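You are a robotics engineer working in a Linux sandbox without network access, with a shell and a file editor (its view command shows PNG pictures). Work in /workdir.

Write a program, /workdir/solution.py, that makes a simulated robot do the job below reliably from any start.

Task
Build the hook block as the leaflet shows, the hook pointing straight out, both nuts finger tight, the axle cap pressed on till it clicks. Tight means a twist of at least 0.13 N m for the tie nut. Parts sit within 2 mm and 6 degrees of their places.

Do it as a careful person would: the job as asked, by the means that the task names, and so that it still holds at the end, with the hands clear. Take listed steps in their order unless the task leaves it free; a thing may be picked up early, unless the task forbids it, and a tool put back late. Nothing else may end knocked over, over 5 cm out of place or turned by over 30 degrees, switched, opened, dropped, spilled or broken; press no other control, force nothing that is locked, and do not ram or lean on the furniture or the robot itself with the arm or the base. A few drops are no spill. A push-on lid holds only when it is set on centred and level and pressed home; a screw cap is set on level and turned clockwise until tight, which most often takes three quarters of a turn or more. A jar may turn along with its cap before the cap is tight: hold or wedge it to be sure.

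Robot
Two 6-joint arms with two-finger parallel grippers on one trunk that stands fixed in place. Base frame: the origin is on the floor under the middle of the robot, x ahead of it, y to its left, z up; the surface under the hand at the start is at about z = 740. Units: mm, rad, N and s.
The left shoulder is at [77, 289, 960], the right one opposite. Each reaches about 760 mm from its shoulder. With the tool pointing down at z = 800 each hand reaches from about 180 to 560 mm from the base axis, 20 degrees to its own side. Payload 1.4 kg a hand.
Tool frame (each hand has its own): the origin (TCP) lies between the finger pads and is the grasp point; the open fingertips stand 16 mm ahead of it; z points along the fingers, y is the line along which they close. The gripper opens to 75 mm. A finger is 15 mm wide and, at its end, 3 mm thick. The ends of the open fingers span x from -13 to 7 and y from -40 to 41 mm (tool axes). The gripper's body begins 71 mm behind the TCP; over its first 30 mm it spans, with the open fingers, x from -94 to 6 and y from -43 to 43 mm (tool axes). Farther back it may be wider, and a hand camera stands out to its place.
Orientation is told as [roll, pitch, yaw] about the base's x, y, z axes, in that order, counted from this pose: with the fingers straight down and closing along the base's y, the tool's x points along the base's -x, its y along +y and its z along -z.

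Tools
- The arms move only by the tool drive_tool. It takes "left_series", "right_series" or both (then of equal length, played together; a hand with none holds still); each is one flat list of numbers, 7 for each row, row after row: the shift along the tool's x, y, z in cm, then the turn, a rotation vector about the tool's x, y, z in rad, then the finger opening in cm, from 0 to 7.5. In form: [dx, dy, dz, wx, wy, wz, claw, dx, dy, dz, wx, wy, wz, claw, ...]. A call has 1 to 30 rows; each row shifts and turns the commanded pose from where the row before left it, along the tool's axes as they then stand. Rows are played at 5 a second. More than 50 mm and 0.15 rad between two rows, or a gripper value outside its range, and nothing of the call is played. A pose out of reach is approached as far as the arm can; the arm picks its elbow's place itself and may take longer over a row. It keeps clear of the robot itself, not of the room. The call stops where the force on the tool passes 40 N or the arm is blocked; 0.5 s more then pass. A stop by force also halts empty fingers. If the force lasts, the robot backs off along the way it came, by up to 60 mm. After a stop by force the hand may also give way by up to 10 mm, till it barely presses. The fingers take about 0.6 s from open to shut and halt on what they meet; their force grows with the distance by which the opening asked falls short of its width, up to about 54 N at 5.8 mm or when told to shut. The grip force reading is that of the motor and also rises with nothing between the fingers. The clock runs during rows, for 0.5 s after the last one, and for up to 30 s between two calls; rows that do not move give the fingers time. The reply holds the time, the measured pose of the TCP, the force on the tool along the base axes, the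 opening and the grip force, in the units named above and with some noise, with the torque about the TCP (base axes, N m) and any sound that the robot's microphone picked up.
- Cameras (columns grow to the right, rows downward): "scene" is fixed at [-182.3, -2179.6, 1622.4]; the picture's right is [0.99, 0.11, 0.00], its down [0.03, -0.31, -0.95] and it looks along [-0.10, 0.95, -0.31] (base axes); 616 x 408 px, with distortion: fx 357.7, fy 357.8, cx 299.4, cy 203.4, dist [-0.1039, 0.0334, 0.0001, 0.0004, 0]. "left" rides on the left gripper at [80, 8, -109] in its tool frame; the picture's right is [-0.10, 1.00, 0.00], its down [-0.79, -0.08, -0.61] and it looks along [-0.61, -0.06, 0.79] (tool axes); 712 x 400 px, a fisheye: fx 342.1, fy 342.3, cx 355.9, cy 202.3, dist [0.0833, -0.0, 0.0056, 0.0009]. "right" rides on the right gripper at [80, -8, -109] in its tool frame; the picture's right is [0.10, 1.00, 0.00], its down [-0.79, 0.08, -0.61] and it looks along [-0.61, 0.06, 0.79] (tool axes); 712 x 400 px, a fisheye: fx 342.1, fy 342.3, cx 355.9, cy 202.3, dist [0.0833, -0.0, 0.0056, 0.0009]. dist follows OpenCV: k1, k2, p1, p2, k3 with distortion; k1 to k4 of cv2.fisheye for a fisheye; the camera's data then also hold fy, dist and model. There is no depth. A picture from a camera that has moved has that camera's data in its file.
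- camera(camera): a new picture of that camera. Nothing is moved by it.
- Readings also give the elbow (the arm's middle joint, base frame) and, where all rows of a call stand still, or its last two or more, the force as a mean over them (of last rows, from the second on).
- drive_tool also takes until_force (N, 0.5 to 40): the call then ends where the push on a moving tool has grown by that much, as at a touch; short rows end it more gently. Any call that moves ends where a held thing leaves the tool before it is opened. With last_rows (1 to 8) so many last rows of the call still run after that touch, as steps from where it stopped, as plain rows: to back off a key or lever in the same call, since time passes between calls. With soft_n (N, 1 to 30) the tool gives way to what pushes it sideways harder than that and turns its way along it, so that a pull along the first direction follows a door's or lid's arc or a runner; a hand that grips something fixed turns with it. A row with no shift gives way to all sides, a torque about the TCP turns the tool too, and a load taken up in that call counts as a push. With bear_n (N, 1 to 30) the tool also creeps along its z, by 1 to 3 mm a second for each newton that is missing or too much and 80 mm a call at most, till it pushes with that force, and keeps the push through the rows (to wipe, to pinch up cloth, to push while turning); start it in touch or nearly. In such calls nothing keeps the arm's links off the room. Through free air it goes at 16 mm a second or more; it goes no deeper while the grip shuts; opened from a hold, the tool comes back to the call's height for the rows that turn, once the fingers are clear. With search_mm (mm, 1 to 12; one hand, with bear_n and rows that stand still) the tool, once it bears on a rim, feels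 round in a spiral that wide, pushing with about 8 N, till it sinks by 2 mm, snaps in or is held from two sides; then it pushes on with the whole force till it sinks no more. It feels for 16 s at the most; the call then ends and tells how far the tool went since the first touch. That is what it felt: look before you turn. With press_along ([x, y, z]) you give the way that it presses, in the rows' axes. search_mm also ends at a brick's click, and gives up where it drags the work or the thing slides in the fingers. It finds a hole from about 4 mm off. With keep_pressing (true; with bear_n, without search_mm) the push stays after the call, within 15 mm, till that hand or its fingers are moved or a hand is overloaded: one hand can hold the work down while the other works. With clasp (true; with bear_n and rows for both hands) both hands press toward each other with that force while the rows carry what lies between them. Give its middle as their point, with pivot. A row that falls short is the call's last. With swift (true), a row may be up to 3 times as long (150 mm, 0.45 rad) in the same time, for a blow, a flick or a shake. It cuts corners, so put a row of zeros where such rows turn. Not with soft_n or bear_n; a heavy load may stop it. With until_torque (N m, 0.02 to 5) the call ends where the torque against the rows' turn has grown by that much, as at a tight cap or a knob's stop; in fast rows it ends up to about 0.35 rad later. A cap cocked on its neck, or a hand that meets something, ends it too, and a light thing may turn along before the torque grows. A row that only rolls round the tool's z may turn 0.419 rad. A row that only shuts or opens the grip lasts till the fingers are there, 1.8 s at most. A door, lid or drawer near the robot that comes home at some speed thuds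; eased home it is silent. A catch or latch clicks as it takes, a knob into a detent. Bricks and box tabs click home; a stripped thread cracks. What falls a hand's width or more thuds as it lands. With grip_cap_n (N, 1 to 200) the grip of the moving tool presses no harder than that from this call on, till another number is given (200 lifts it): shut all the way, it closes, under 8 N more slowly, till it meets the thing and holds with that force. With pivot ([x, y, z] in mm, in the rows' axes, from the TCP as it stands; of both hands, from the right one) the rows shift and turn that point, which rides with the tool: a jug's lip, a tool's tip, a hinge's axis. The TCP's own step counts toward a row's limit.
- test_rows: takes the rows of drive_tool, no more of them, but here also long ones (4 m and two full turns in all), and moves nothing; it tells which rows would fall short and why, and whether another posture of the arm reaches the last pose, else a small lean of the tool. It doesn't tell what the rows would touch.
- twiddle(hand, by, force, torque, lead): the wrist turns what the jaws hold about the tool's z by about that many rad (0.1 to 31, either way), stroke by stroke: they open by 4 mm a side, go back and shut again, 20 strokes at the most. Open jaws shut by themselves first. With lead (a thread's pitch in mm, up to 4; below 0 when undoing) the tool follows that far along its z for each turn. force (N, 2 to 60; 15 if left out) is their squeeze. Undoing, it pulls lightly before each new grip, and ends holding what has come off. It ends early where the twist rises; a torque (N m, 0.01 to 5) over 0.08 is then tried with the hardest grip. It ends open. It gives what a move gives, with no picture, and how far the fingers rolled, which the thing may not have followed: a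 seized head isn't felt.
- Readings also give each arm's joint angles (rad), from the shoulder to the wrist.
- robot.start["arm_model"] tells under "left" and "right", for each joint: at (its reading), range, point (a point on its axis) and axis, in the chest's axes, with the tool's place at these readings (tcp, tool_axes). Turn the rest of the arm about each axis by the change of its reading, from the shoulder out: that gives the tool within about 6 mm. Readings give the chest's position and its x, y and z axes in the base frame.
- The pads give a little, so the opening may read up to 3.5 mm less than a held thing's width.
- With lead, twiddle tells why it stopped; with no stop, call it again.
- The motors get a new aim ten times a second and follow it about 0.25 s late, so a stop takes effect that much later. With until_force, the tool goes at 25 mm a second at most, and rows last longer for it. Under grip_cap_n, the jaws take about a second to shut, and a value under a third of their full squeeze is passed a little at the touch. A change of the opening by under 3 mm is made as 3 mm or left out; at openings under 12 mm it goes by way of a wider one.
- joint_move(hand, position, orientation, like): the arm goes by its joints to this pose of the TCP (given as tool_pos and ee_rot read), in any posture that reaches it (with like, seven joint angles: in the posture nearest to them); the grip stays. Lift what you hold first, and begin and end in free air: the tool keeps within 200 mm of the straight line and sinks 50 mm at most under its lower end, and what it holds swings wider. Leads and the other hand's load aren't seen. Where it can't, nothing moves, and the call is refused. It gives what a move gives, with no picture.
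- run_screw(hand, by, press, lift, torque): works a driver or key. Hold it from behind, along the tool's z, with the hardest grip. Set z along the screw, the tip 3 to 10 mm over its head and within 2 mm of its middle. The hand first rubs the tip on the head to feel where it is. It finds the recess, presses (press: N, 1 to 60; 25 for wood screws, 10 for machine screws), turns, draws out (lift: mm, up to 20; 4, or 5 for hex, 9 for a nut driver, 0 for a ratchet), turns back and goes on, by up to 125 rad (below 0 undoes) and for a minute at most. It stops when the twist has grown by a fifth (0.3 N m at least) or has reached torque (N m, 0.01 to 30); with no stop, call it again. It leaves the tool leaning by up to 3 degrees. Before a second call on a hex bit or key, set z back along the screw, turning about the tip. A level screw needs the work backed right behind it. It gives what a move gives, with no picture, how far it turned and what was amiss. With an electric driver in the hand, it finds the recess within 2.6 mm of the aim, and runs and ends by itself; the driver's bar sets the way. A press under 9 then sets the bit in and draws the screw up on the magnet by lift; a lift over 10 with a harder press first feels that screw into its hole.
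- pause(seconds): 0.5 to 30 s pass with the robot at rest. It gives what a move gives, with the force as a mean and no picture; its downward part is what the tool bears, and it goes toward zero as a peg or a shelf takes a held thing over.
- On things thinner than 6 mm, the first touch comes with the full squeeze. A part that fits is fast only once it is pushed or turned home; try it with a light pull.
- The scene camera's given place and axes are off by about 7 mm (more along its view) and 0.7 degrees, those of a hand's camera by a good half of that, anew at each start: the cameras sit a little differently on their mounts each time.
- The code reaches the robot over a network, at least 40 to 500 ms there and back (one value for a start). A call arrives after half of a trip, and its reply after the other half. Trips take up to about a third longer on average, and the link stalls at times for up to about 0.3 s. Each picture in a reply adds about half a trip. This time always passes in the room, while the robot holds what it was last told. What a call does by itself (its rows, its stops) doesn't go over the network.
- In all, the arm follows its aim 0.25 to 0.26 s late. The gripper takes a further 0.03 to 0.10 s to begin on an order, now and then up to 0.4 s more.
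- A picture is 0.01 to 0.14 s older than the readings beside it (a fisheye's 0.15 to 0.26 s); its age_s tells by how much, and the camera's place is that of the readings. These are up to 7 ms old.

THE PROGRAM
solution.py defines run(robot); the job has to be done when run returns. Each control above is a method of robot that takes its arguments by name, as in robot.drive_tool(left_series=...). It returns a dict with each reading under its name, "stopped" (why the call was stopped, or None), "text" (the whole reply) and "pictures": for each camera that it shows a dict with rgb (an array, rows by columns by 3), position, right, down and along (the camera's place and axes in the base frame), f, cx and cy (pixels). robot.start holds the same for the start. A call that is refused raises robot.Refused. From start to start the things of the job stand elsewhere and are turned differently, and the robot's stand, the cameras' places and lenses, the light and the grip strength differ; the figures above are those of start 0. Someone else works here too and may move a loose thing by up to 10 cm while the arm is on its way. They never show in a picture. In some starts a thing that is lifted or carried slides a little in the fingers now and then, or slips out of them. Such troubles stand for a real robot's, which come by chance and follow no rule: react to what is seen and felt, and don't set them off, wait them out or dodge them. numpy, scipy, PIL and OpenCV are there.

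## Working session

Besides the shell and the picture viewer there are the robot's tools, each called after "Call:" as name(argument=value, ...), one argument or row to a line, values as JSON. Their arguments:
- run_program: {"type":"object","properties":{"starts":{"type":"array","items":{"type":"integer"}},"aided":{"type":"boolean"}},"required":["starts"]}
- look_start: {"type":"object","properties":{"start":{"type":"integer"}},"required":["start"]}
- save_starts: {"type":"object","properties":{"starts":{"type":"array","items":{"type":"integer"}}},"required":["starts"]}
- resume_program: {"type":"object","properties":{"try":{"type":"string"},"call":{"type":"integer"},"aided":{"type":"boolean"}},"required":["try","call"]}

Start 0 reads:
time: 0.0
left_tool_pos: [319.0, 101.0, 970.9]
left_ee_rot: [0.002, -0.003, -0.002]
left_ft_force: [-0.4, 0.1, -0.8]
left_wrist_torque: [0.02, 0.0, -0.03]
left_gripper_width: 74.9
left_finger_force: 0.0
left_joint angles: [0.583, 0.347, 0.0, 1.452, 1.34, 1.574, 0.581]
left_elbow: [152.0, 240.0, 1208.0]
right_tool_pos: [292.9, -160.3, 991.0]
right_ee_rot: [0.005, 0.0, 0.002]
right_ft_force: [0.3, -0.7, 0.1]
right_wrist_torque: [0.0, 0.01, 0.01]
right_gripper_width: 74.9
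right_finger_force: 0.0
right_joint angles: [0.466, 0.143, 0.0, 1.627, 1.368, 1.566, 0.464]
right_elbow: [111.9, -273.9, 1221.0]
chest position: [-0.2, -0.1, 960.1]
chest axes: [[1.0, -0.0002, 0.0], [0.0002, 1.0, 0.0], [0.0, 0.0, 1.0]]
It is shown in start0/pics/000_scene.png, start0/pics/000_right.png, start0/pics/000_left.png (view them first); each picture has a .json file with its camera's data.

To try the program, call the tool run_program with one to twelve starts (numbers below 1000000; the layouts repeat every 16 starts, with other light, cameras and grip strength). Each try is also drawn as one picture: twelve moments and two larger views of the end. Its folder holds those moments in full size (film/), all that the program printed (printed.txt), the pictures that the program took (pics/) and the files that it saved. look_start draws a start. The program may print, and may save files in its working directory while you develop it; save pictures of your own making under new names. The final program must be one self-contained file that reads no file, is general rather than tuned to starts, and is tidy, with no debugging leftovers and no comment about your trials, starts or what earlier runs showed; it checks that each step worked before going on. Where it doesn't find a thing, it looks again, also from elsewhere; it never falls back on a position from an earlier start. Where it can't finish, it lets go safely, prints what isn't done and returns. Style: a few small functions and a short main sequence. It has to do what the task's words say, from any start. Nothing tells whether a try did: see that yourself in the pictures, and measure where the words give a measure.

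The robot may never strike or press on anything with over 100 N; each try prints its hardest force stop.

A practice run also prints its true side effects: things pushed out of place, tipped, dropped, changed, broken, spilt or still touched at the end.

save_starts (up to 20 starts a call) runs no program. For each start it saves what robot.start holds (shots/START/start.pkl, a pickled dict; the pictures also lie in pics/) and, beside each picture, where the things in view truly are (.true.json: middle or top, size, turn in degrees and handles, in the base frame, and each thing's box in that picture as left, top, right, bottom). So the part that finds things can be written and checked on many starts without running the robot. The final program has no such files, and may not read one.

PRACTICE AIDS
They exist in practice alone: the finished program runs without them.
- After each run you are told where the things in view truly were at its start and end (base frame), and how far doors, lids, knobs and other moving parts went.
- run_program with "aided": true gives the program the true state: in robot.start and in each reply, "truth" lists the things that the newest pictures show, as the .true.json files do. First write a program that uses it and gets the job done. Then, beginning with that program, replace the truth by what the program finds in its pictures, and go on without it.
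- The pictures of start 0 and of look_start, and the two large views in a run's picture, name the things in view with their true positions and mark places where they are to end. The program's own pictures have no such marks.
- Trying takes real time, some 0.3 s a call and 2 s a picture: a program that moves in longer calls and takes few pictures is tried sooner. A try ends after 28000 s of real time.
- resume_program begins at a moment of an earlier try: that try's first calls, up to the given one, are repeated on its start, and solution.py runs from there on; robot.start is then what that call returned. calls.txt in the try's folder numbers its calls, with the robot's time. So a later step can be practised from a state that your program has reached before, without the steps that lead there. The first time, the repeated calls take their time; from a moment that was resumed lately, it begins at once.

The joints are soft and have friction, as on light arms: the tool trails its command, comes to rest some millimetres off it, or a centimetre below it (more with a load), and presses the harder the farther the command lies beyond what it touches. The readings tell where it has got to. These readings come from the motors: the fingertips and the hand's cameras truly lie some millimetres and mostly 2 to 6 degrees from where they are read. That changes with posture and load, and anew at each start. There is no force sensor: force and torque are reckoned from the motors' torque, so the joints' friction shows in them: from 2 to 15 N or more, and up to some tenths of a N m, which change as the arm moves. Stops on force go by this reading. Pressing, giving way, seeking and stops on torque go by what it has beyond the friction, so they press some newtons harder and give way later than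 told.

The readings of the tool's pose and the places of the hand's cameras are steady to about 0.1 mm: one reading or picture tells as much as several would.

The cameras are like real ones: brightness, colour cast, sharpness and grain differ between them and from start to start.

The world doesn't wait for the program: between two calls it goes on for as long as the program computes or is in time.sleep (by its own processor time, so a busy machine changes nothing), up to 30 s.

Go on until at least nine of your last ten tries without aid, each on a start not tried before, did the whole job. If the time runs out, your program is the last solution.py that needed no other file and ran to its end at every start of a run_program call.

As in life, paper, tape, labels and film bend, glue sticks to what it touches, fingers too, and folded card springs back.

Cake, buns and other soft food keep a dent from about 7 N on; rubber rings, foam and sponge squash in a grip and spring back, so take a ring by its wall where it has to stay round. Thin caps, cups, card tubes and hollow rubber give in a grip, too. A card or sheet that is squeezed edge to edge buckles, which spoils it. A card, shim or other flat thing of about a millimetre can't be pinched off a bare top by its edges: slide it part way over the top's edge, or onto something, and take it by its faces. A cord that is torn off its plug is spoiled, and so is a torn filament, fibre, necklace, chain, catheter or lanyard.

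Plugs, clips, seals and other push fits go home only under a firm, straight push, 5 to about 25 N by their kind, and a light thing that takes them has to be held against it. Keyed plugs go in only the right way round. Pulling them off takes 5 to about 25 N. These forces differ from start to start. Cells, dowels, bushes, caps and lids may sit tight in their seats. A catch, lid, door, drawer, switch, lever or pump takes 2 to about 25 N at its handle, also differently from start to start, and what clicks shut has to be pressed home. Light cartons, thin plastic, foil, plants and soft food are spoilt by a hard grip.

```bash
cd /workdir; ls -laR . | head -60; cat start0/pics/*.json
```

```text
.:
total 16
drwxr-xr-x  4 agent agent 4096 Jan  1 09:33 .
drwxr-xr-x 22 root  root  4096 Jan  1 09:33 ..
drwxr-xr-x  2 agent agent 4096 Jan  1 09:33 pics
drwxr-xr-x  3 agent agent 4096 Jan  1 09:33 start0

./pics:
total 8
drwxr-xr-x 2 agent agent 4096 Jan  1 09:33 .
drwxr-xr-x 4 agent agent 4096 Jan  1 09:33 ..

./start0:
total 12
drwxr-xr-x 3 agent agent 4096 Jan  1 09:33 .
drwxr-xr-x 4 agent agent 4096 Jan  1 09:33 ..
drwxr-xr-x 2 agent agent 4096 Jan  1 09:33 pics

./start0/pics:
total 1172
drwxr-xr-x 2 agent agent   4096 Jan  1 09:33 .
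drwxr-xr-x 3 agent agent   4096 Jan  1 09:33 ..
-rw-r--r-- 1 agent agent    267 Jan  1  1970 000_left.json
-rw-r--r-- 1 agent agent 420395 Jan  1  1970 000_left.png
-rw-r--r-- 1 agent agent    269 Jan  1  1970 000_right.json
-rw-r--r-- 1 agent agent 414619 Jan  1  1970 000_right.png
-rw-r--r-- 1 agent agent    275 Jan  1  1970 000_scene.json
-rw-r--r-- 1 agent agent 336533 Jan  1  1970 000_scene.png
{"position": [237.4, 108.6, 1080.3], "right": [0.0982, 0.9952, 0.0008], "down": [0.785, -0.078, 0.6145], "along": [0.6116, -0.0597, -0.789], "f": 342.1, "cx": 355.9, "cy": 202.3, "fy": 342.3, "dist": [0.0833, -0.0, 0.0056, 0.0009], "model": "fisheye", "age_s": 0.248}{"position": [213.1, -168.0, 1099.7], "right": [-0.1004, 0.995, 0.0042], "down": [0.7876, 0.0768, 0.6113], "along": [0.6079, 0.0647, -0.7914], "f": 342.1, "cx": 355.9, "cy": 202.3, "fy": 342.3, "dist": [0.0833, -0.0, 0.0056, 0.0009], "model": "fisheye", "age_s": 0.186}{"position": [-182.3, -2179.6, 1622.4], "right": [0.9941, 0.1083, 0.0], "down": [0.0333, -0.3055, -0.9516], "along": [-0.1031, 0.946, -0.3073], "f": 357.7, "cx": 299.4, "cy": 203.4, "fy": 357.8, "dist": [-0.1039, 0.0334, 0.0001, 0.0004, 0], "model": "radial", "age_s": 0.105}
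```

View /workdir/start0/pics/000_scene.png

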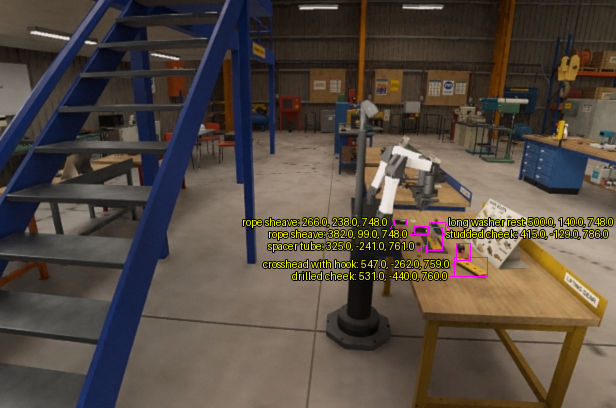

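View /workdir/start0/pics/000_right.png

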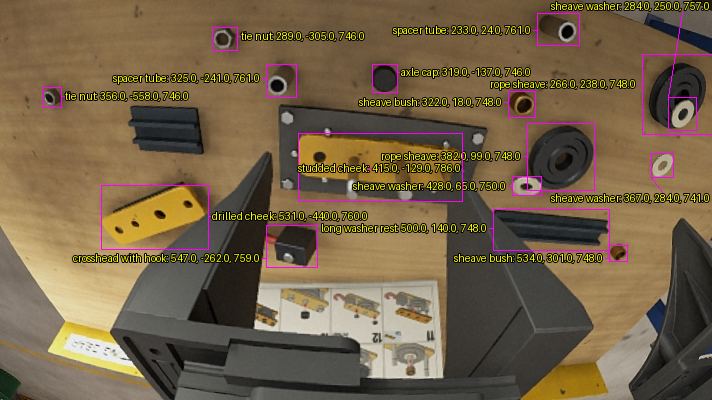

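View /workdir/start0/pics/000_left.png

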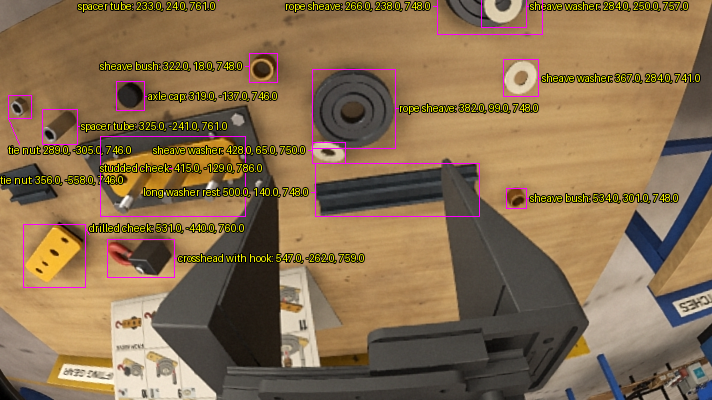

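Call:
save_starts(
  starts=[0,1,2,3,4,5,6,7,8,9,10,11,12,13,14,15],
)

```text
shots/0: start.pkl, pics/000_scene.true.json, pics/000_right.true.json, pics/000_left.true.json
shots/1: start.pkl, pics/000_scene.true.json, pics/000_right.true.json, pics/000_left.true.json
shots/2: start.pkl, pics/000_scene.true.json, pics/000_right.true.json, pics/000_left.true.json
shots/3: start.pkl, pics/000_scene.true.json, pics/000_right.true.json, pics/000_left.true.json
shots/4: start.pkl, pics/000_scene.true.json, pics/000_right.true.json, pics/000_left.true.json
shots/5: start.pkl, pics/000_scene.true.json, pics/000_right.true.json, pics/000_left.true.json
shots/6: start.pkl, pics/000_scene.true.json, pics/000_right.true.json, pics/000_left.true.json
shots/7: start.pkl, pics/000_scene.true.json, pics/000_right.true.json, pics/000_left.true.json
shots/8: start.pkl, pics/000_scene.true.json, pics/000_right.true.json, pics/000_left.true.json
shots/9: start.pkl, pics/000_scene.true.json, pics/000_right.true.json, pics/000_left.true.json
shots/10: start.pkl, pics/000_scene.true.json, pics/000_right.true.json, pics/000_left.true.json
shots/11: start.pkl, pics/000_scene.true.json, pics/000_right.true.json, pics/000_left.true.json
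shots/12: start.pkl, pics/000_scene.true.json, pics/000_right.true.json, pics/000_left.true.json
shots/13: start.pkl, pics/000_scene.true.json, pics/000_right.true.json, pics/000_left.true.json
shots/14: start.pkl, pics/000_scene.true.json, pics/000_right.true.json, pics/000_left.true.json
shots/15: start.pkl, pics/000_scene.true.json, pics/000_right.true.json, pics/000_left.true.json
```

```bash
cd /workdir; ls -R shots | head -40; nproc; free -g; python3 -c "import cv2, numpy, scipy, sys; print(cv2.__version__, numpy.__version__, scipy.__version__, sys.version)"; pip list 2>/dev/null
```

```text
shots:
0
1
10
11
12
13
14
15
2
3
4
5
6
7
8
9

shots/0:
pics
start.pkl

shots/0/pics:
000_left.json
000_left.png
000_left.true.json
000_right.json
000_right.png
000_right.true.json
000_scene.json
000_scene.png
000_scene.true.json

shots/1:
pics
start.pkl

shots/1/pics:
000_left.json
000_left.png
2
               total        used        free      shared  buff/cache   available
Mem:               3           0           3           0           0           3
Swap:              0           0           0
4.12.0 2.3.5 1.16.1 3.13.15 (main, Aug  5 2026, 12:25:43) [GCC 15.3.0]
```

```bash
cd /workdir; cat shots/0/pics/000_right.true.json; echo; cat shots/0/pics/000_scene.true.json; echo; python3 -c "
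import pickle
d=pickle.load(open('shots/0/start.pkl','rb'))
for k,v in d.items():
    if k=='pictures':
        for kk,vv in v.items(): print(kk,{a:(b.shape if a=='rgb' else b) for a,b in vv.items()})
    else: print(k,repr(v))
"; python3 -c "
import pkgutil; print([m.name for m in pkgutil.iter_modules() if 'site-packages' in str(m.module_finder)])"; which gcc g++ cc clang
```

```text
{"time_s": 0.0, "things": [{"name": "sheave washer", "centre": [367.0, 284.0, 741.0], "size": [38.0, 38.0, 3.0], "yaw": -46.0, "tilt": 0, "foot_top_z": [740.0, 743.0], "box": [651, 153, 673, 177]}, {"name": "sheave bush", "centre": [322.0, 18.0, 748.0], "size": [24.0, 24.0, 16.0], "yaw": -3.0, "tilt": 0, "foot_top_z": [740.0, 756.0], "box": [508, 91, 535, 117]}, {"name": "rope sheave", "centre": [382.0, 99.0, 748.0], "size": [84.0, 84.0, 16.0], "yaw": -84.0, "tilt": 0, "foot_top_z": [740.0, 756.0], "box": [527, 123, 594, 190]}, {"name": "sheave washer", "centre": [284.0, 250.0, 757.0], "size": [38.0, 38.0, 3.0], "yaw": -105.0, "tilt": 0, "foot_top_z": [756.0, 759.0], "box": [668, 97, 696, 130]}, {"name": "sheave bush", "centre": [534.0, 301.0, 748.0], "size": [24.0, 24.0, 16.0], "yaw": 163.0, "tilt": 0, "foot_top_z": [740.0, 756.0], "box": [609, 245, 627, 261]}, {"name": "rope sheave", "centre": [266.0, 238.0, 748.0], "size": [84.0, 84.0, 16.0], "yaw": 80.0, "tilt": 0, "foot_top_z": [740.0, 756.0], "box": [642, 54, 712, 134]}, {"name": "sheave washer", "centre": [428.0, 65.0, 750.0], "size": [38.0, 38.0, 3.0], "yaw": -133.0, "tilt": 28, "foot_top_z": [737.0, 762.0], "box": [512, 176, 541, 195]}, {"name": "spacer tube", "centre": [233.0, 24.0, 761.0], "size": [20.0, 20.0, 42.0], "yaw": -116.0, "tilt": 0, "foot_top_z": [740.0, 782.0], "box": [537, 13, 579, 45]}, {"name": "spacer tube", "centre":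 [325.0, -241.0, 761.0], "size": [20.0, 20.0, 42.0], "yaw": -165.0, "tilt": 0, "foot_top_z": [740.0, 782.0], "box": [266, 64, 296, 97]}, {"name": "crosshead with hook", "centre": [547.0, -262.0, 759.0], "size": [124.0, 59.0, 56.0], "yaw": -85.0, "tilt": 14, "foot_top_z": [715.0, 803.0], "box": [266, 225, 317, 267]}, {"name": "drilled cheek", "centre": [531.0, -440.0, 760.0], "size": [188.0, 54.0, 8.0], "yaw": -64.0, "tilt": 0, "foot_top_z": [756.0, 764.0], "box": [101, 185, 208, 249]}, {"name": "tie nut", "centre": [289.0, -305.0, 746.0], "size": [19.0, 22.0, 12.0], "yaw": 132.0, "tilt": 0, "foot_top_z": [740.0, 752.0], "box": [212, 27, 237, 50]}, {"name": "tie nut", "centre": [356.0, -558.0, 746.0], "size": [19.0, 22.0, 12.0], "yaw": -174.0, "tilt": 0, "foot_top_z": [740.0, 752.0], "box": [42, 87, 61, 107]}, {"name": "axle cap", "centre": [319.0, -137.0, 746.0], "size": [26.0, 26.0, 13.0], "yaw": -132.0, "tilt": 0, "foot_top_z": [740.0, 753.0], "box": [372, 64, 397, 92]}, {"name": "studded cheek", "centre": [415.0, -129.0, 786.0], "size": [188.0, 54.0, 75.0], "yaw": -90.0, "tilt": 0, "foot_top_z": [748.0, 823.0], "box": [298, 133, 462, 201]}, {"name": "long washer rest", "centre": [500.0, 140.0, 748.0], "size": [200.0, 50.0, 16.0], "yaw": -90.0, "tilt": 0, "foot_top_z": [740.0, 756.0], "box": [493, 209, 609, 250]}]}
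{"time_s": 0.0, "things": [{"name": "sheave washer", "centre": [367.0, 284.0, 741.0], "size": [38.0, 38.0, 3.0], "yaw": -46.0, "tilt": 0, "foot_top_z": [740.0, 743.0]}, {"name": "sheave bush", "centre": [322.0, 18.0, 748.0], "size": [24.0, 24.0, 16.0], "yaw": -3.0, "tilt": 0, "foot_top_z": [740.0, 756.0]}, {"name": "rope sheave", "centre": [382.0, 99.0, 748.0], "size": [84.0, 84.0, 16.0], "yaw": -84.0, "tilt": 0, "foot_top_z": [740.0, 756.0], "box": [414, 226, 428, 234]}, {"name": "sheave washer", "centre": [284.0, 250.0, 757.0], "size": [38.0, 38.0, 3.0], "yaw": -105.0, "tilt": 0, "foot_top_z": [756.0, 759.0]}, {"name": "sheave bush", "centre": [534.0, 301.0, 748.0], "size": [24.0, 24.0, 16.0], "yaw": 163.0, "tilt": 0, "foot_top_z": [740.0, 756.0]}, {"name": "rope sheave", "centre": [266.0, 238.0, 748.0], "size": [84.0, 84.0, 16.0], "yaw": 80.0, "tilt": 0, "foot_top_z": [740.0, 756.0], "box": [394, 219, 406, 225]}, {"name": "sheave washer", "centre": [428.0, 65.0, 750.0], "size": [38.0, 38.0, 3.0], "yaw": -133.0, "tilt": 28, "foot_top_z": [737.0, 762.0]}, {"name": "spacer tube", "centre": [233.0, 24.0, 761.0], "size": [20.0, 20.0, 42.0], "yaw": -116.0, "tilt": 0, "foot_top_z": [740.0, 782.0]}, {"name": "spacer tube", "centre": [325.0, -241.0, 761.0], "size": [20.0, 20.0, 42.0], "yaw": -165.0, "tilt": 0, "foot_top_z": [740.0, 782.0], "box": [421, 245, 426, 253]}, {"name": "crosshead with hook", "centre": [547.0, -262.0, 759.0], "size": [124.0, 59.0, 56.0], "yaw": -85.0, "tilt": 14, "foot_top_z": [715.0, 803.0], "box": [456, 243, 470, 260]}, {"name": "drilled cheek", "centre": [531.0, -440.0, 760.0], "size": [188.0, 54.0, 8.0], "yaw": -64.0, "tilt": 0, "foot_top_z": [756.0, 764.0], "box": [454, 257, 487, 276]}, {"name": "tie nut", "centre": [289.0, -305.0, 746.0], "size":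 [19.0, 22.0, 12.0], "yaw": 132.0, "tilt": 0, "foot_top_z": [740.0, 752.0]}, {"name": "tie nut", "centre": [356.0, -558.0, 746.0], "size": [19.0, 22.0, 12.0], "yaw": -174.0, "tilt": 0, "foot_top_z": [740.0, 752.0]}, {"name": "axle cap", "centre": [319.0, -137.0, 746.0], "size": [26.0, 26.0, 13.0], "yaw": -132.0, "tilt": 0, "foot_top_z": [740.0, 753.0]}, {"name": "studded cheek", "centre": [415.0, -129.0, 786.0], "size": [188.0, 54.0, 75.0], "yaw": -90.0, "tilt": 0, "foot_top_z": [748.0, 823.0], "box": [427, 227, 442, 250]}, {"name": "long washer rest", "centre": [500.0, 140.0, 748.0], "size": [200.0, 50.0, 16.0], "yaw": -90.0, "tilt": 0, "foot_top_z": [740.0, 756.0], "box": [429, 222, 445, 235]}]}
stopped None
text 'time: 0.0\nleft_tool_pos: [319.0, 101.0, 970.9]\nleft_ee_rot: [0.002, -0.003, -0.002]\nleft_ft_force: [-0.4, 0.1, -0.8]\nleft_wrist_torque: [0.02, 0.0, -0.03]\nleft_gripper_width: 74.9\nleft_finger_force: 0.0\nleft_joint angles: [0.583, 0.347, 0.0, 1.452, 1.34, 1.574, 0.581]\nleft_elbow: [152.0, 240.0, 1208.0]\nright_tool_pos: [292.9, -160.3, 991.0]\nright_ee_rot: [0.005, 0.0, 0.002]\nright_ft_force: [0.3, -0.7, 0.1]\nright_wrist_torque: [0.0, 0.01, 0.01]\nright_gripper_width: 74.9\nright_finger_force: 0.0\nright_joint angles: [0.466, 0.143, 0.0, 1.627, 1.368, 1.566, 0.464]\nright_elbow: [111.9, -273.9, 1221.0]\nchest position: [-0.2, -0.1, 960.1]\nchest axes: [[1.0, -0.0002, 0.0], [0.0002, 1.0, 0.0], [0.0, 0.0, 1.0]]'
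time 0.0
left_tool_pos [319.0, 101.0, 970.9]
left_ee_rot [0.002, -0.003, -0.002]
left_ft_force [-0.4, 0.1, -0.8]
left_wrist_torque [0.02, 0.0, -0.03]
left_gripper_width 74.9
left_finger_force 0.0
left_joint angles [0.583, 0.347, 0.0, 1.452, 1.34, 1.574, 0.581]
left_elbow [152.0, 240.0, 1208.0]
right_tool_pos [292.9, -160.3, 991.0]
right_ee_rot [0.005, 0.0, 0.002]
right_ft_force [0.3, -0.7, 0.1]
right_wrist_torque [0.0, 0.01, 0.01]
right_gripper_width 74.9
right_finger_force 0.0
right_joint angles [0.466, 0.143, 0.0, 1.627, 1.368, 1.566, 0.464]
right_elbow [111.9, -273.9, 1221.0]
chest position [-0.2, -0.1, 960.1]
chest axes [[1.0, -0.0002, 0.0], [0.0002, 1.0, 0.0], [0.0, 0.0, 1.0]]
scene {'position': array([ -182.3, -2179.6,  1622.4]), 'right': array([0.9941, 0.1083, 0.    ]), 'down': array([ 0.0333, -0.3055, -0.9516]), 'along': array([-0.1031,  0.946 , -0.3073]), 'f': 357.7, 'cx': 299.4, 'cy': 203.4, 'fy': 357.8, 'dist': array([-1.039e-01,  3.340e-02,  1.000e-04,  4.000e-04,  0.000e+00]), 'model': 'radial', 'age_s': 0.105, 'rgb': (408, 616, 3)}
right {'position': array([ 213.1, -168. , 1099.7]), 'right': array([-0.1004,  0.995 ,  0.0042]), 'down': array([0.7876, 0.0768, 0.6113]), 'along': array([ 0.6079,  0.0647, -0.7914]), 'f': 342.1, 'cx': 355.9, 'cy': 202.3, 'fy': 342.3, 'dist': array([ 0.0833, -0.    ,  0.0056,  0.0009]), 'model': 'fisheye', 'age_s': 0.186, 'rgb': (400, 712, 3)}
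left {'position': array([ 237.4,  108.6, 1080.3]), 'right': array([9.820e-02, 9.952e-01, 8.000e-04]), 'down': array([ 0.785 , -0.078 ,  0.6145]), 'along': array([ 0.6116, -0.0597, -0.789 ]), 'f': 342.1, 'cx': 355.9, 'cy': 202.3, 'fy': 342.3, 'dist': array([ 0.0833, -0.    ,  0.0056,  0.0009]), 'model': 'fisheye', 'age_s': 0.248, 'rgb': (400, 712, 3)}
arm_model {'left': {'at': [0.58277, 0.3468, 0.0, 1.45194, 1.34041, 1.57429, 0.58085], 'range': [[-2.58309, 3.01942], [-1.53589, 2.05949], [0.0, 0.0], [0.03491, 3.05433], [-1.53589, 1.53589], [0.03491, 3.10669], [-2.05949, 2.05949]], 'point': [[60.0, 300.0, -40.9], [76.7, 289.0, 0.0], [76.7, 289.0, 0.0], [151.6, 239.6, 248.3], [362.2, 100.8, 251.4], [395.3, 78.9, 177.5], [362.5, 100.7, 142.1]], 'axis': [[0.0, 0.0, -1.0], [0.5504, 0.8349, 0.0], [0.0, 0.0, 0.0], [0.5504, 0.8349, 0.0], [0.5504, 0.8349, 0.0], [0.8349, -0.5504, 0.0026], [-0.0041, -0.0015, 1.0]], 'slides': [False, False, False, False, False, False, False], 'tcp': [319.0, 101.0, 10.9], 'tool_axes': [[-1.0, 0.0021, -0.0041], [0.002, 1.0, 0.0016], [0.0041, 0.0015, -1.0]]}, 'right': {'at': [0.46565, 0.14364, 0.0, 1.62734, 1.36851, 1.56608, 0.46408], 'range': [[-2.58309, 3.01942], [-1.53589, 2.05949], [0.0, 0.0], [0.03491, 3.05433], [-1.53589, 1.53589], [0.03491, 3.10669], [-2.05949, 2.05949]], 'point': [[60.0, -300.0, -40.9], [77.9, -291.0, 0.0], [77.9, -291.0, 0.0], [111.6, -274.0, 261.3], [336.8, -160.8, 271.4], [372.2, -143.1, 197.4], [336.9, -160.6, 162.1]], 'axis': [[0.0, 0.0, 1.0], [-0.4491, 0.8935, 0.0], [0.0, 0.0, 0.0], [-0.4491, 0.8935, 0.0], [-0.4491, 0.8935, 0.0], [-0.8935, -0.4491, -0.002], [-0.0004, 0.0052, -1.0]], 'slides': [False, False, False, False, False, False, False], 'tcp': [292.9, -160.0, 31.1], 'tool_axes': [[-1.0, -0.0017, 0.0004], [-0.0017, 1.0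, 0.0052], [-0.0004, 0.0052, -1.0]]}}
['OpenGL', 'PIL', 'absl', 'etils', 'fsspec', 'glfw', 'importlib_resources', 'mujoco', 'numpy', 'scipy', 'typing_extensions', 'zipp']which: no gcc in (/usr/local/sbin:/usr/local/bin:/usr/sbin:/usr/bin:/sbin:/bin)
which: no g++ in (/usr/local/sbin:/usr/local/bin:/usr/sbin:/usr/bin:/sbin:/bin)
which: no cc in (/usr/local/sbin:/usr/local/bin:/usr/sbin:/usr/bin:/sbin:/bin)
which: no clang in (/usr/local/sbin:/usr/local/bin:/usr/sbin:/usr/bin:/sbin:/bin)
```

```bash
cd /workdir; mkdir -p tmp; python3 -c "
import pickle, cv2, numpy as np
for grp in range(4):
    rows=[]
    for s in range(grp*4,grp*4+4):
        d=pickle.load(open(f'shots/{s}/start.pkl','rb'))
        rows.append(np.hstack([d['pictures']['right']['rgb'],d['pictures']['left']['rgb']]))
    cv2.imwrite(f'tmp/ov{grp}.png',np.vstack(rows)[:,:,::-1])
"
python3 -c "
import json,pickle
for s in range(16):
    d=pickle.load(open(f'shots/{s}/start.pkl','rb'))
    print('START',s,d['left_tool_pos'],d['right_tool_pos'],d['chest position'],d['left_ee_rot'])
    th={}
    for c in ['scene','left','right']:
        for t in json.load(open(f'shots/{s}/pics/000_{c}.true.json'))['things']:
            th[(t['name'],tuple(t['centre']))]=t
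    for k in sorted(th):
        t=th[k];print('   ',t['name'],t['centre'],t['size'],t['yaw'],t['tilt'],t['foot_top_z'])
" > tmp/truth_all.txt; head -120 tmp/truth_all.txt
```

```text
START 0 [319.0, 101.0, 970.9] [292.9, -160.3, 991.0] [-0.2, -0.1, 960.1] [0.002, -0.003, -0.002]
    axle cap [319.0, -137.0, 746.0] [26.0, 26.0, 13.0] -132.0 0 [740.0, 753.0]
    crosshead with hook [547.0, -262.0, 759.0] [124.0, 59.0, 56.0] -85.0 14 [715.0, 803.0]
    drilled cheek [531.0, -440.0, 760.0] [188.0, 54.0, 8.0] -64.0 0 [756.0, 764.0]
    long washer rest [500.0, 140.0, 748.0] [200.0, 50.0, 16.0] -90.0 0 [740.0, 756.0]
    rope sheave [266.0, 238.0, 748.0] [84.0, 84.0, 16.0] 80.0 0 [740.0, 756.0]
    rope sheave [382.0, 99.0, 748.0] [84.0, 84.0, 16.0] -84.0 0 [740.0, 756.0]
    sheave bush [322.0, 18.0, 748.0] [24.0, 24.0, 16.0] -3.0 0 [740.0, 756.0]
    sheave bush [534.0, 301.0, 748.0] [24.0, 24.0, 16.0] 163.0 0 [740.0, 756.0]
    sheave washer [284.0, 250.0, 757.0] [38.0, 38.0, 3.0] -105.0 0 [756.0, 759.0]
    sheave washer [367.0, 284.0, 741.0] [38.0, 38.0, 3.0] -46.0 0 [740.0, 743.0]
    sheave washer [428.0, 65.0, 750.0] [38.0, 38.0, 3.0] -133.0 28 [737.0, 762.0]
    spacer tube [233.0, 24.0, 761.0] [20.0, 20.0, 42.0] -116.0 0 [740.0, 782.0]
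    spacer tube [325.0, -241.0, 761.0] [20.0, 20.0, 42.0] -165.0 0 [740.0, 782.0]
    studded cheek [415.0, -129.0, 786.0] [188.0, 54.0, 75.0] -90.0 0 [748.0, 823.0]
    tie nut [289.0, -305.0, 746.0] [19.0, 22.0, 12.0] 132.0 0 [740.0, 752.0]
    tie nut [356.0, -558.0, 746.0] [19.0, 22.0, 12.0] -174.0 0 [740.0, 752.0]
START 1 [334.6, 207.9, 971.2] [266.4, -62.2, 970.8] [-0.0, -0.0, 960.0] [0.004, 0.007, -0.002]
    axle cap [445.0, -129.0, 746.0] [26.0, 26.0, 13.0] -114.0 0 [740.0, 753.0]
    crosshead with hook [273.0, -302.0, 777.0] [124.0, 59.0, 56.0] -66.0 0 [748.0, 805.0]
    drilled cheek [459.0, -293.0, 760.0] [188.0, 54.0, 8.0] -109.0 0 [756.0, 764.0]
    long washer rest [428.0, 239.0, 748.0] [200.0, 50.0, 16.0] -84.0 0 [740.0, 756.0]
    rope sheave [318.0, 276.0, 748.0] [84.0, 84.0, 16.0] -62.0 0 [740.0, 756.0]
    rope sheave [553.0, 241.0, 748.0] [84.0, 84.0, 16.0] 135.0 0 [740.0, 756.0]
    sheave bush [194.0, 50.0, 748.0] [24.0, 24.0, 16.0] -8.0 0 [740.0, 756.0]
    sheave bush [499.0, 91.0, 748.0] [24.0, 24.0, 16.0] -110.0 0 [740.0, 756.0]
    sheave washer [255.0, 136.0, 741.0] [38.0, 38.0, 3.0] -10.0 0 [740.0, 743.0]
    sheave washer [420.0, 139.0, 753.0] [38.0, 38.0, 3.0] 96.0 38 [735.0, 770.0]
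    sheave washer [518.0, 375.0, 741.0] [38.0, 38.0, 3.0] 115.0 0 [740.0, 743.0]
    spacer tube [363.0, -197.0, 761.0] [20.0, 20.0, 42.0] -89.0 0 [740.0, 782.0]
    spacer tube [471.0, 13.0, 761.0] [20.0, 20.0, 42.0] 60.0 0 [740.0, 782.0]
    studded cheek [365.0, -29.0, 786.0] [188.0, 54.0, 75.0] -90.0 0 [748.0, 823.0]
    tie nut [190.0, -401.0, 746.0] [19.0, 22.0, 12.0] 155.0 0 [740.0, 752.0]
    tie nut [254.0, 82.0, 746.0] [19.0, 22.0, 12.0] 3.0 0 [740.0, 752.0]
START 2 [316.9, 107.6, 970.8] [309.3, -126.0, 971.2] [0.0, 0.1, 959.9] [0.002, -0.004, -0.001]
    axle cap [316.0, -213.0, 746.0] [26.0, 26.0, 13.0] -38.0 0 [740.0, 753.0]
    crosshead with hook [544.0, -175.0, 759.0] [124.0, 59.0, 56.0] -50.0 14 [715.0, 803.0]
    drilled cheek [546.0, -446.0, 760.0] [188.0, 54.0, 8.0] -71.0 0 [756.0, 764.0]
    long washer rest [568.0, 98.0, 748.0] [200.0, 50.0, 16.0] -88.0 0 [740.0, 756.0]
    rope sheave [294.0, 43.0, 748.0] [84.0, 84.0, 16.0] -47.0 0 [740.0, 756.0]
    rope sheave [338.0, 249.0, 748.0] [84.0, 84.0, 16.0] 159.0 0 [740.0, 756.0]
    sheave bush [247.0, 158.0, 748.0] [24.0, 24.0, 16.0] 153.0 0 [740.0, 756.0]
    sheave bush [333.0, -154.0, 748.0] [24.0, 24.0, 16.0] 177.0 0 [740.0, 756.0]
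    sheave washer [397.0, 289.0, 741.0] [38.0, 38.0, 3.0] -97.0 0 [740.0, 743.0]
    sheave washer [547.0, -22.0, 741.0] [38.0, 38.0, 3.0] -25.0 0 [740.0, 743.0]
    sheave washer [609.0, 194.0, 741.0] [38.0, 38.0, 3.0] 177.0 0 [740.0, 743.0]
    spacer tube [281.0, -105.0, 761.0] [20.0, 20.0, 42.0] 40.0 0 [740.0, 782.0]
    spacer tube [318.0, -57.0, 761.0] [20.0, 20.0, 42.0] 155.0 0 [740.0, 782.0]
    studded cheek [415.0, -129.0, 786.0] [188.0, 54.0, 75.0] -90.0 0 [748.0, 823.0]
    tie nut [248.0, -345.0, 746.0] [19.0, 22.0, 12.0] -163.0 0 [740.0, 752.0]
    tie nut [290.0, -287.0, 746.0] [19.0, 22.0, 12.0] -96.0 0 [740.0, 752.0]
START 3 [320.3, 93.9, 971.0] [248.3, -475.7, 1004.5] [0.0, 0.1, 960.0] [-0.003, 0.0, -0.002]
    axle cap [415.0, -354.0, 746.0] [26.0, 26.0, 13.0] -51.0 0 [740.0, 753.0]
    crosshead with hook [398.0, -485.0, 759.0] [124.0, 59.0, 56.0] 82.0 14 [715.0, 803.0]
    drilled cheek [634.0, -401.0, 760.0] [188.0, 54.0, 8.0] -105.0 0 [756.0, 764.0]
    hook rest [500.0, -340.0, 748.0] [90.0, 60.0, 16.0] -90.0 0 [740.0, 756.0]
    long washer rest [600.0, 190.0, 748.0] [200.0, 50.0, 16.0] -90.0 0 [740.0, 756.0]
    rope sheave [444.0, 117.0, 748.0] [84.0, 84.0, 16.0] 72.0 0 [740.0, 756.0]
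    rope sheave [470.0, 366.0, 748.0] [84.0, 84.0, 16.0] -122.0 0 [740.0, 756.0]
    sheave bush [402.0, -24.0, 748.0] [24.0, 24.0, 16.0] -58.0 0 [740.0, 756.0]
    sheave bush [413.0, -143.0, 748.0] [24.0, 24.0, 16.0] 0.0 0 [740.0, 756.0]
    sheave washer [375.0, 250.0, 741.0] [38.0, 38.0, 3.0] 113.0 0 [740.0, 743.0]
    sheave washer [432.0, 229.0, 741.0] [38.0, 38.0, 3.0] 125.0 0 [740.0, 743.0]
    sheave washer [499.0, 129.0, 750.0] [38.0, 38.0, 3.0] -2.0 28 [737.0, 762.0]
    studded cheek [515.0, -79.0, 786.0] [188.0, 54.0, 75.0] -90.0 0 [748.0, 823.0]
    tie nut [418.0, -207.0, 746.0] [19.0, 22.0, 12.0] 70.0 0 [740.0, 752.0]
    tie nut [597.0, -228.0, 746.0] [19.0, 22.0, 12.0] -108.0 0 [740.0, 752.0]
START 4 [305.0, 134.6, 1011.6] [303.0, -139.8, 971.2] [0.1, 0.1, 960.1] [-0.003, 0.001, -0.004]
    axle cap [623.0, -207.0, 746.0] [26.0, 26.0, 13.0] 126.0 0 [740.0, 753.0]
    crosshead with hook [360.0, -215.0, 761.0] [124.0, 59.0, 56.0] 79.0 90 [725.0, 796.0]
    drilled cheek [551.0, -408.0, 760.0] [188.0, 54.0, 8.0] -93.0 0 [756.0, 764.0]
    hook rest [450.0, -340.0, 748.0] [90.0, 60.0, 16.0] -90.0 0 [740.0, 756.0]
    rope sheave [446.0, 127.0, 748.0] [84.0, 84.0, 16.0] -102.0 0 [740.0, 756.0]
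    rope sheave [646.0, 216.0, 748.0] [84.0, 84.0, 16.0] 18.0 0 [740.0, 756.0]
    sheave bush [400.0, 235.0, 748.0] [24.0, 24.0, 16.0] -17.0 0 [740.0, 756.0]
    sheave bush [571.0, -135.0, 748.0] [24.0, 24.0, 16.0] -153.0 0 [740.0, 756.0]
    sheave washer [306.0, 99.0, 741.0] [38.0, 38.0, 3.0] 22.0 0 [740.0, 743.0]
    sheave washer [336.0, 276.0, 741.0] [38.0, 38.0, 3.0] -133.0 0 [740.0, 743.0]
    sheave washer [401.0, 294.0, 741.0] [38.0, 38.0, 3.0] -146.0 0 [740.0, 743.0]
    spacer tube [366.0, -356.0, 761.0] [20.0, 20.0, 42.0] 133.0 0 [740.0, 782.0]
    spacer tube [653.0, 3.0, 761.0] [20.0, 20.0, 42.0] -16.0 0 [740.0, 782.0]
    studded cheek [465.0, -79.0, 786.0] [188.0, 54.0, 75.0] -90.0 0 [748.0, 823.0]
    tie nut [310.0, -227.0, 746.0] [19.0, 22.0, 12.0] 80.0 0 [740.0, 752.0]
    tie nut [356.0, -61.0, 746.0] [19.0, 22.0, 12.0] -29.0 0 [740.0, 752.0]
START 5 [253.9, 99.1, 1013.7] [259.6, -84.9, 1015.7] [0.1, 0.0, 960.0] [0.005, 0.003, -0.003]
    axle cap [239.0, -140.0, 746.0] [26.0, 26.0, 13.0] 82.0 0 [740.0, 753.0]
    crosshead with hook [547.0, -137.0, 760.0] [124.0, 59.0, 56.0] 12.0 20 [712.0, 807.0]
    drilled cheek [519.0, -336.0, 760.0] [188.0, 54.0, 8.0] -105.0 0 [756.0, 764.0]
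    hook rest [400.0, -290.0, 748.0] [90.0, 60.0, 16.0] -90.0 0 [740.0, 756.0]
    rope sheave [337.0, 365.0, 748.0] [84.0, 84.0, 16.0] -4.0 0 [740.0, 756.0]
    rope sheave [391.0, 163.0, 748.0] [84.0, 84.0, 16.0] 165.0 0 [740.0, 756.0]
    sheave bush [261.0, 136.0, 748.0] [24.0, 24.0, 16.0] -123.0 0 [740.0, 756.0]
    sheave bush [295.0, 17.0, 748.0] [24.0, 24.0, 16.0] 39.0 0 [740.0, 756.0]
    sheave washer [259.0, 138.0, 757.0] [38.0, 38.0, 3.0] 98.0 0 [756.0, 759.0]
    sheave washer [502.0, -5.0, 741.0] [38.0, 38.0, 3.0] -93.0 0 [740.0, 743.0]
    sheave washer [566.0, 407.0, 741.0] [38.0, 38.0, 3.0] 142.0 0 [740.0, 743.0]
    spacer tube [284.0, -85.0, 761.0] [20.0, 20.0, 42.0] 56.0 0 [740.0, 782.0]
    spacer tube [340.0, 79.0, 761.0] [20.0, 20.0, 42.0] -168.0 0 [740.0, 782.0]
    studded cheek [415.0, -29.0, 786.0] [188.0, 54.0, 75.0] -90.0 0 [748.0, 823.0]
    tie nut [463.0, -210.0, 746.0] [19.0, 22.0, 12.0] -15.0 0 [740.0, 752.0]
    tie nut [585.0, -38.0, 746.0] [19.0, 22.0, 12.0] -99.0 0 [740.0, 752.0]
START 6 [306.8, 130.7, 971.0] [306.6, -133.4, 971.3] [0.1, -0.0, 960.1] [-0.005, 0.002, -0.004]
    axle cap [221.0, -263.0, 746.0] [26.0, 26.0, 13.0] 93.0 0 [740.0, 753.0]
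    crosshead with hook [488.0, -104.0, 759.0] [124.0, 59.0, 56.0] 130.0 14 [715.0, 803.0]
    drilled cheek [465.0, -381.0, 760.0] [188.0, 54.0, 8.0] -105.0 0 [756.0, 764.0]
    hook rest [350.0, -340.0, 748.0] [90.0, 60.0, 16.0] -90.0 0 [740.0, 756.0]
    long washer rest [450.0, 190.0, 748.0] [200.0, 50.0, 16.0] -90.0 0 [740.0, 756.0]
    rope sheave [219.0, 190.0, 748.0] [84.0, 84.0, 16.0] 85.0 0 [740.0, 756.0]
    rope sheave [332.0, 253.0, 748.0] [84.0, 84.0, 16.0] -88.0 0 [740.0, 756.0]
    sheave bush [554.0, 96.0, 748.0] [24.0, 24.0, 16.0] 113.0 0 [740.0, 756.0]
    sheave washer [293.0, 100.0, 741.0] [38.0, 38.0, 3.0] -78.0 0 [740.0, 743.0]
    sheave washer [354.0, 355.0, 741.0] [38.0, 38.0, 3.0] -52.0 0 [740.0, 743.0]
    sheave washer [445.0, 22.0, 741.0] [38.0, 38.0, 3.0] -22.0 0 [740.0, 743.0]
    spacer tube [308.0, 176.0, 761.0] [20.0, 20.0, 42.0] -110.0 0 [740.0, 782.0]
    spacer tube [321.0, -257.0, 761.0] [20.0, 20.0, 42.0] -145.0 0 [740.0, 782.0]
    studded cheek [365.0, -79.0, 786.0] [188.0, 54.0, 75.0] -90.0 0 [748.0, 823.0]
    tie nut [269.0, -114.0, 746.0] [19.0, 22.0, 12.0] 6.0 0 [740.0, 752.0]
    tie nut [467.0, -209.0, 746.0] [19.0, 22.0, 12.0] 55.0 0 [740.0, 752.0]
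START 7 [286.4, 171.3, 1008.7] [316.7, -102.4, 971.3] [0.1, 0.0, 960.0] [-0.004, 0.002, -0.002]
    axle cap [245.0, -167.0, 746.0] [26.0, 26.0, 13.0] 74.0 0 [740.0, 753.0]
```

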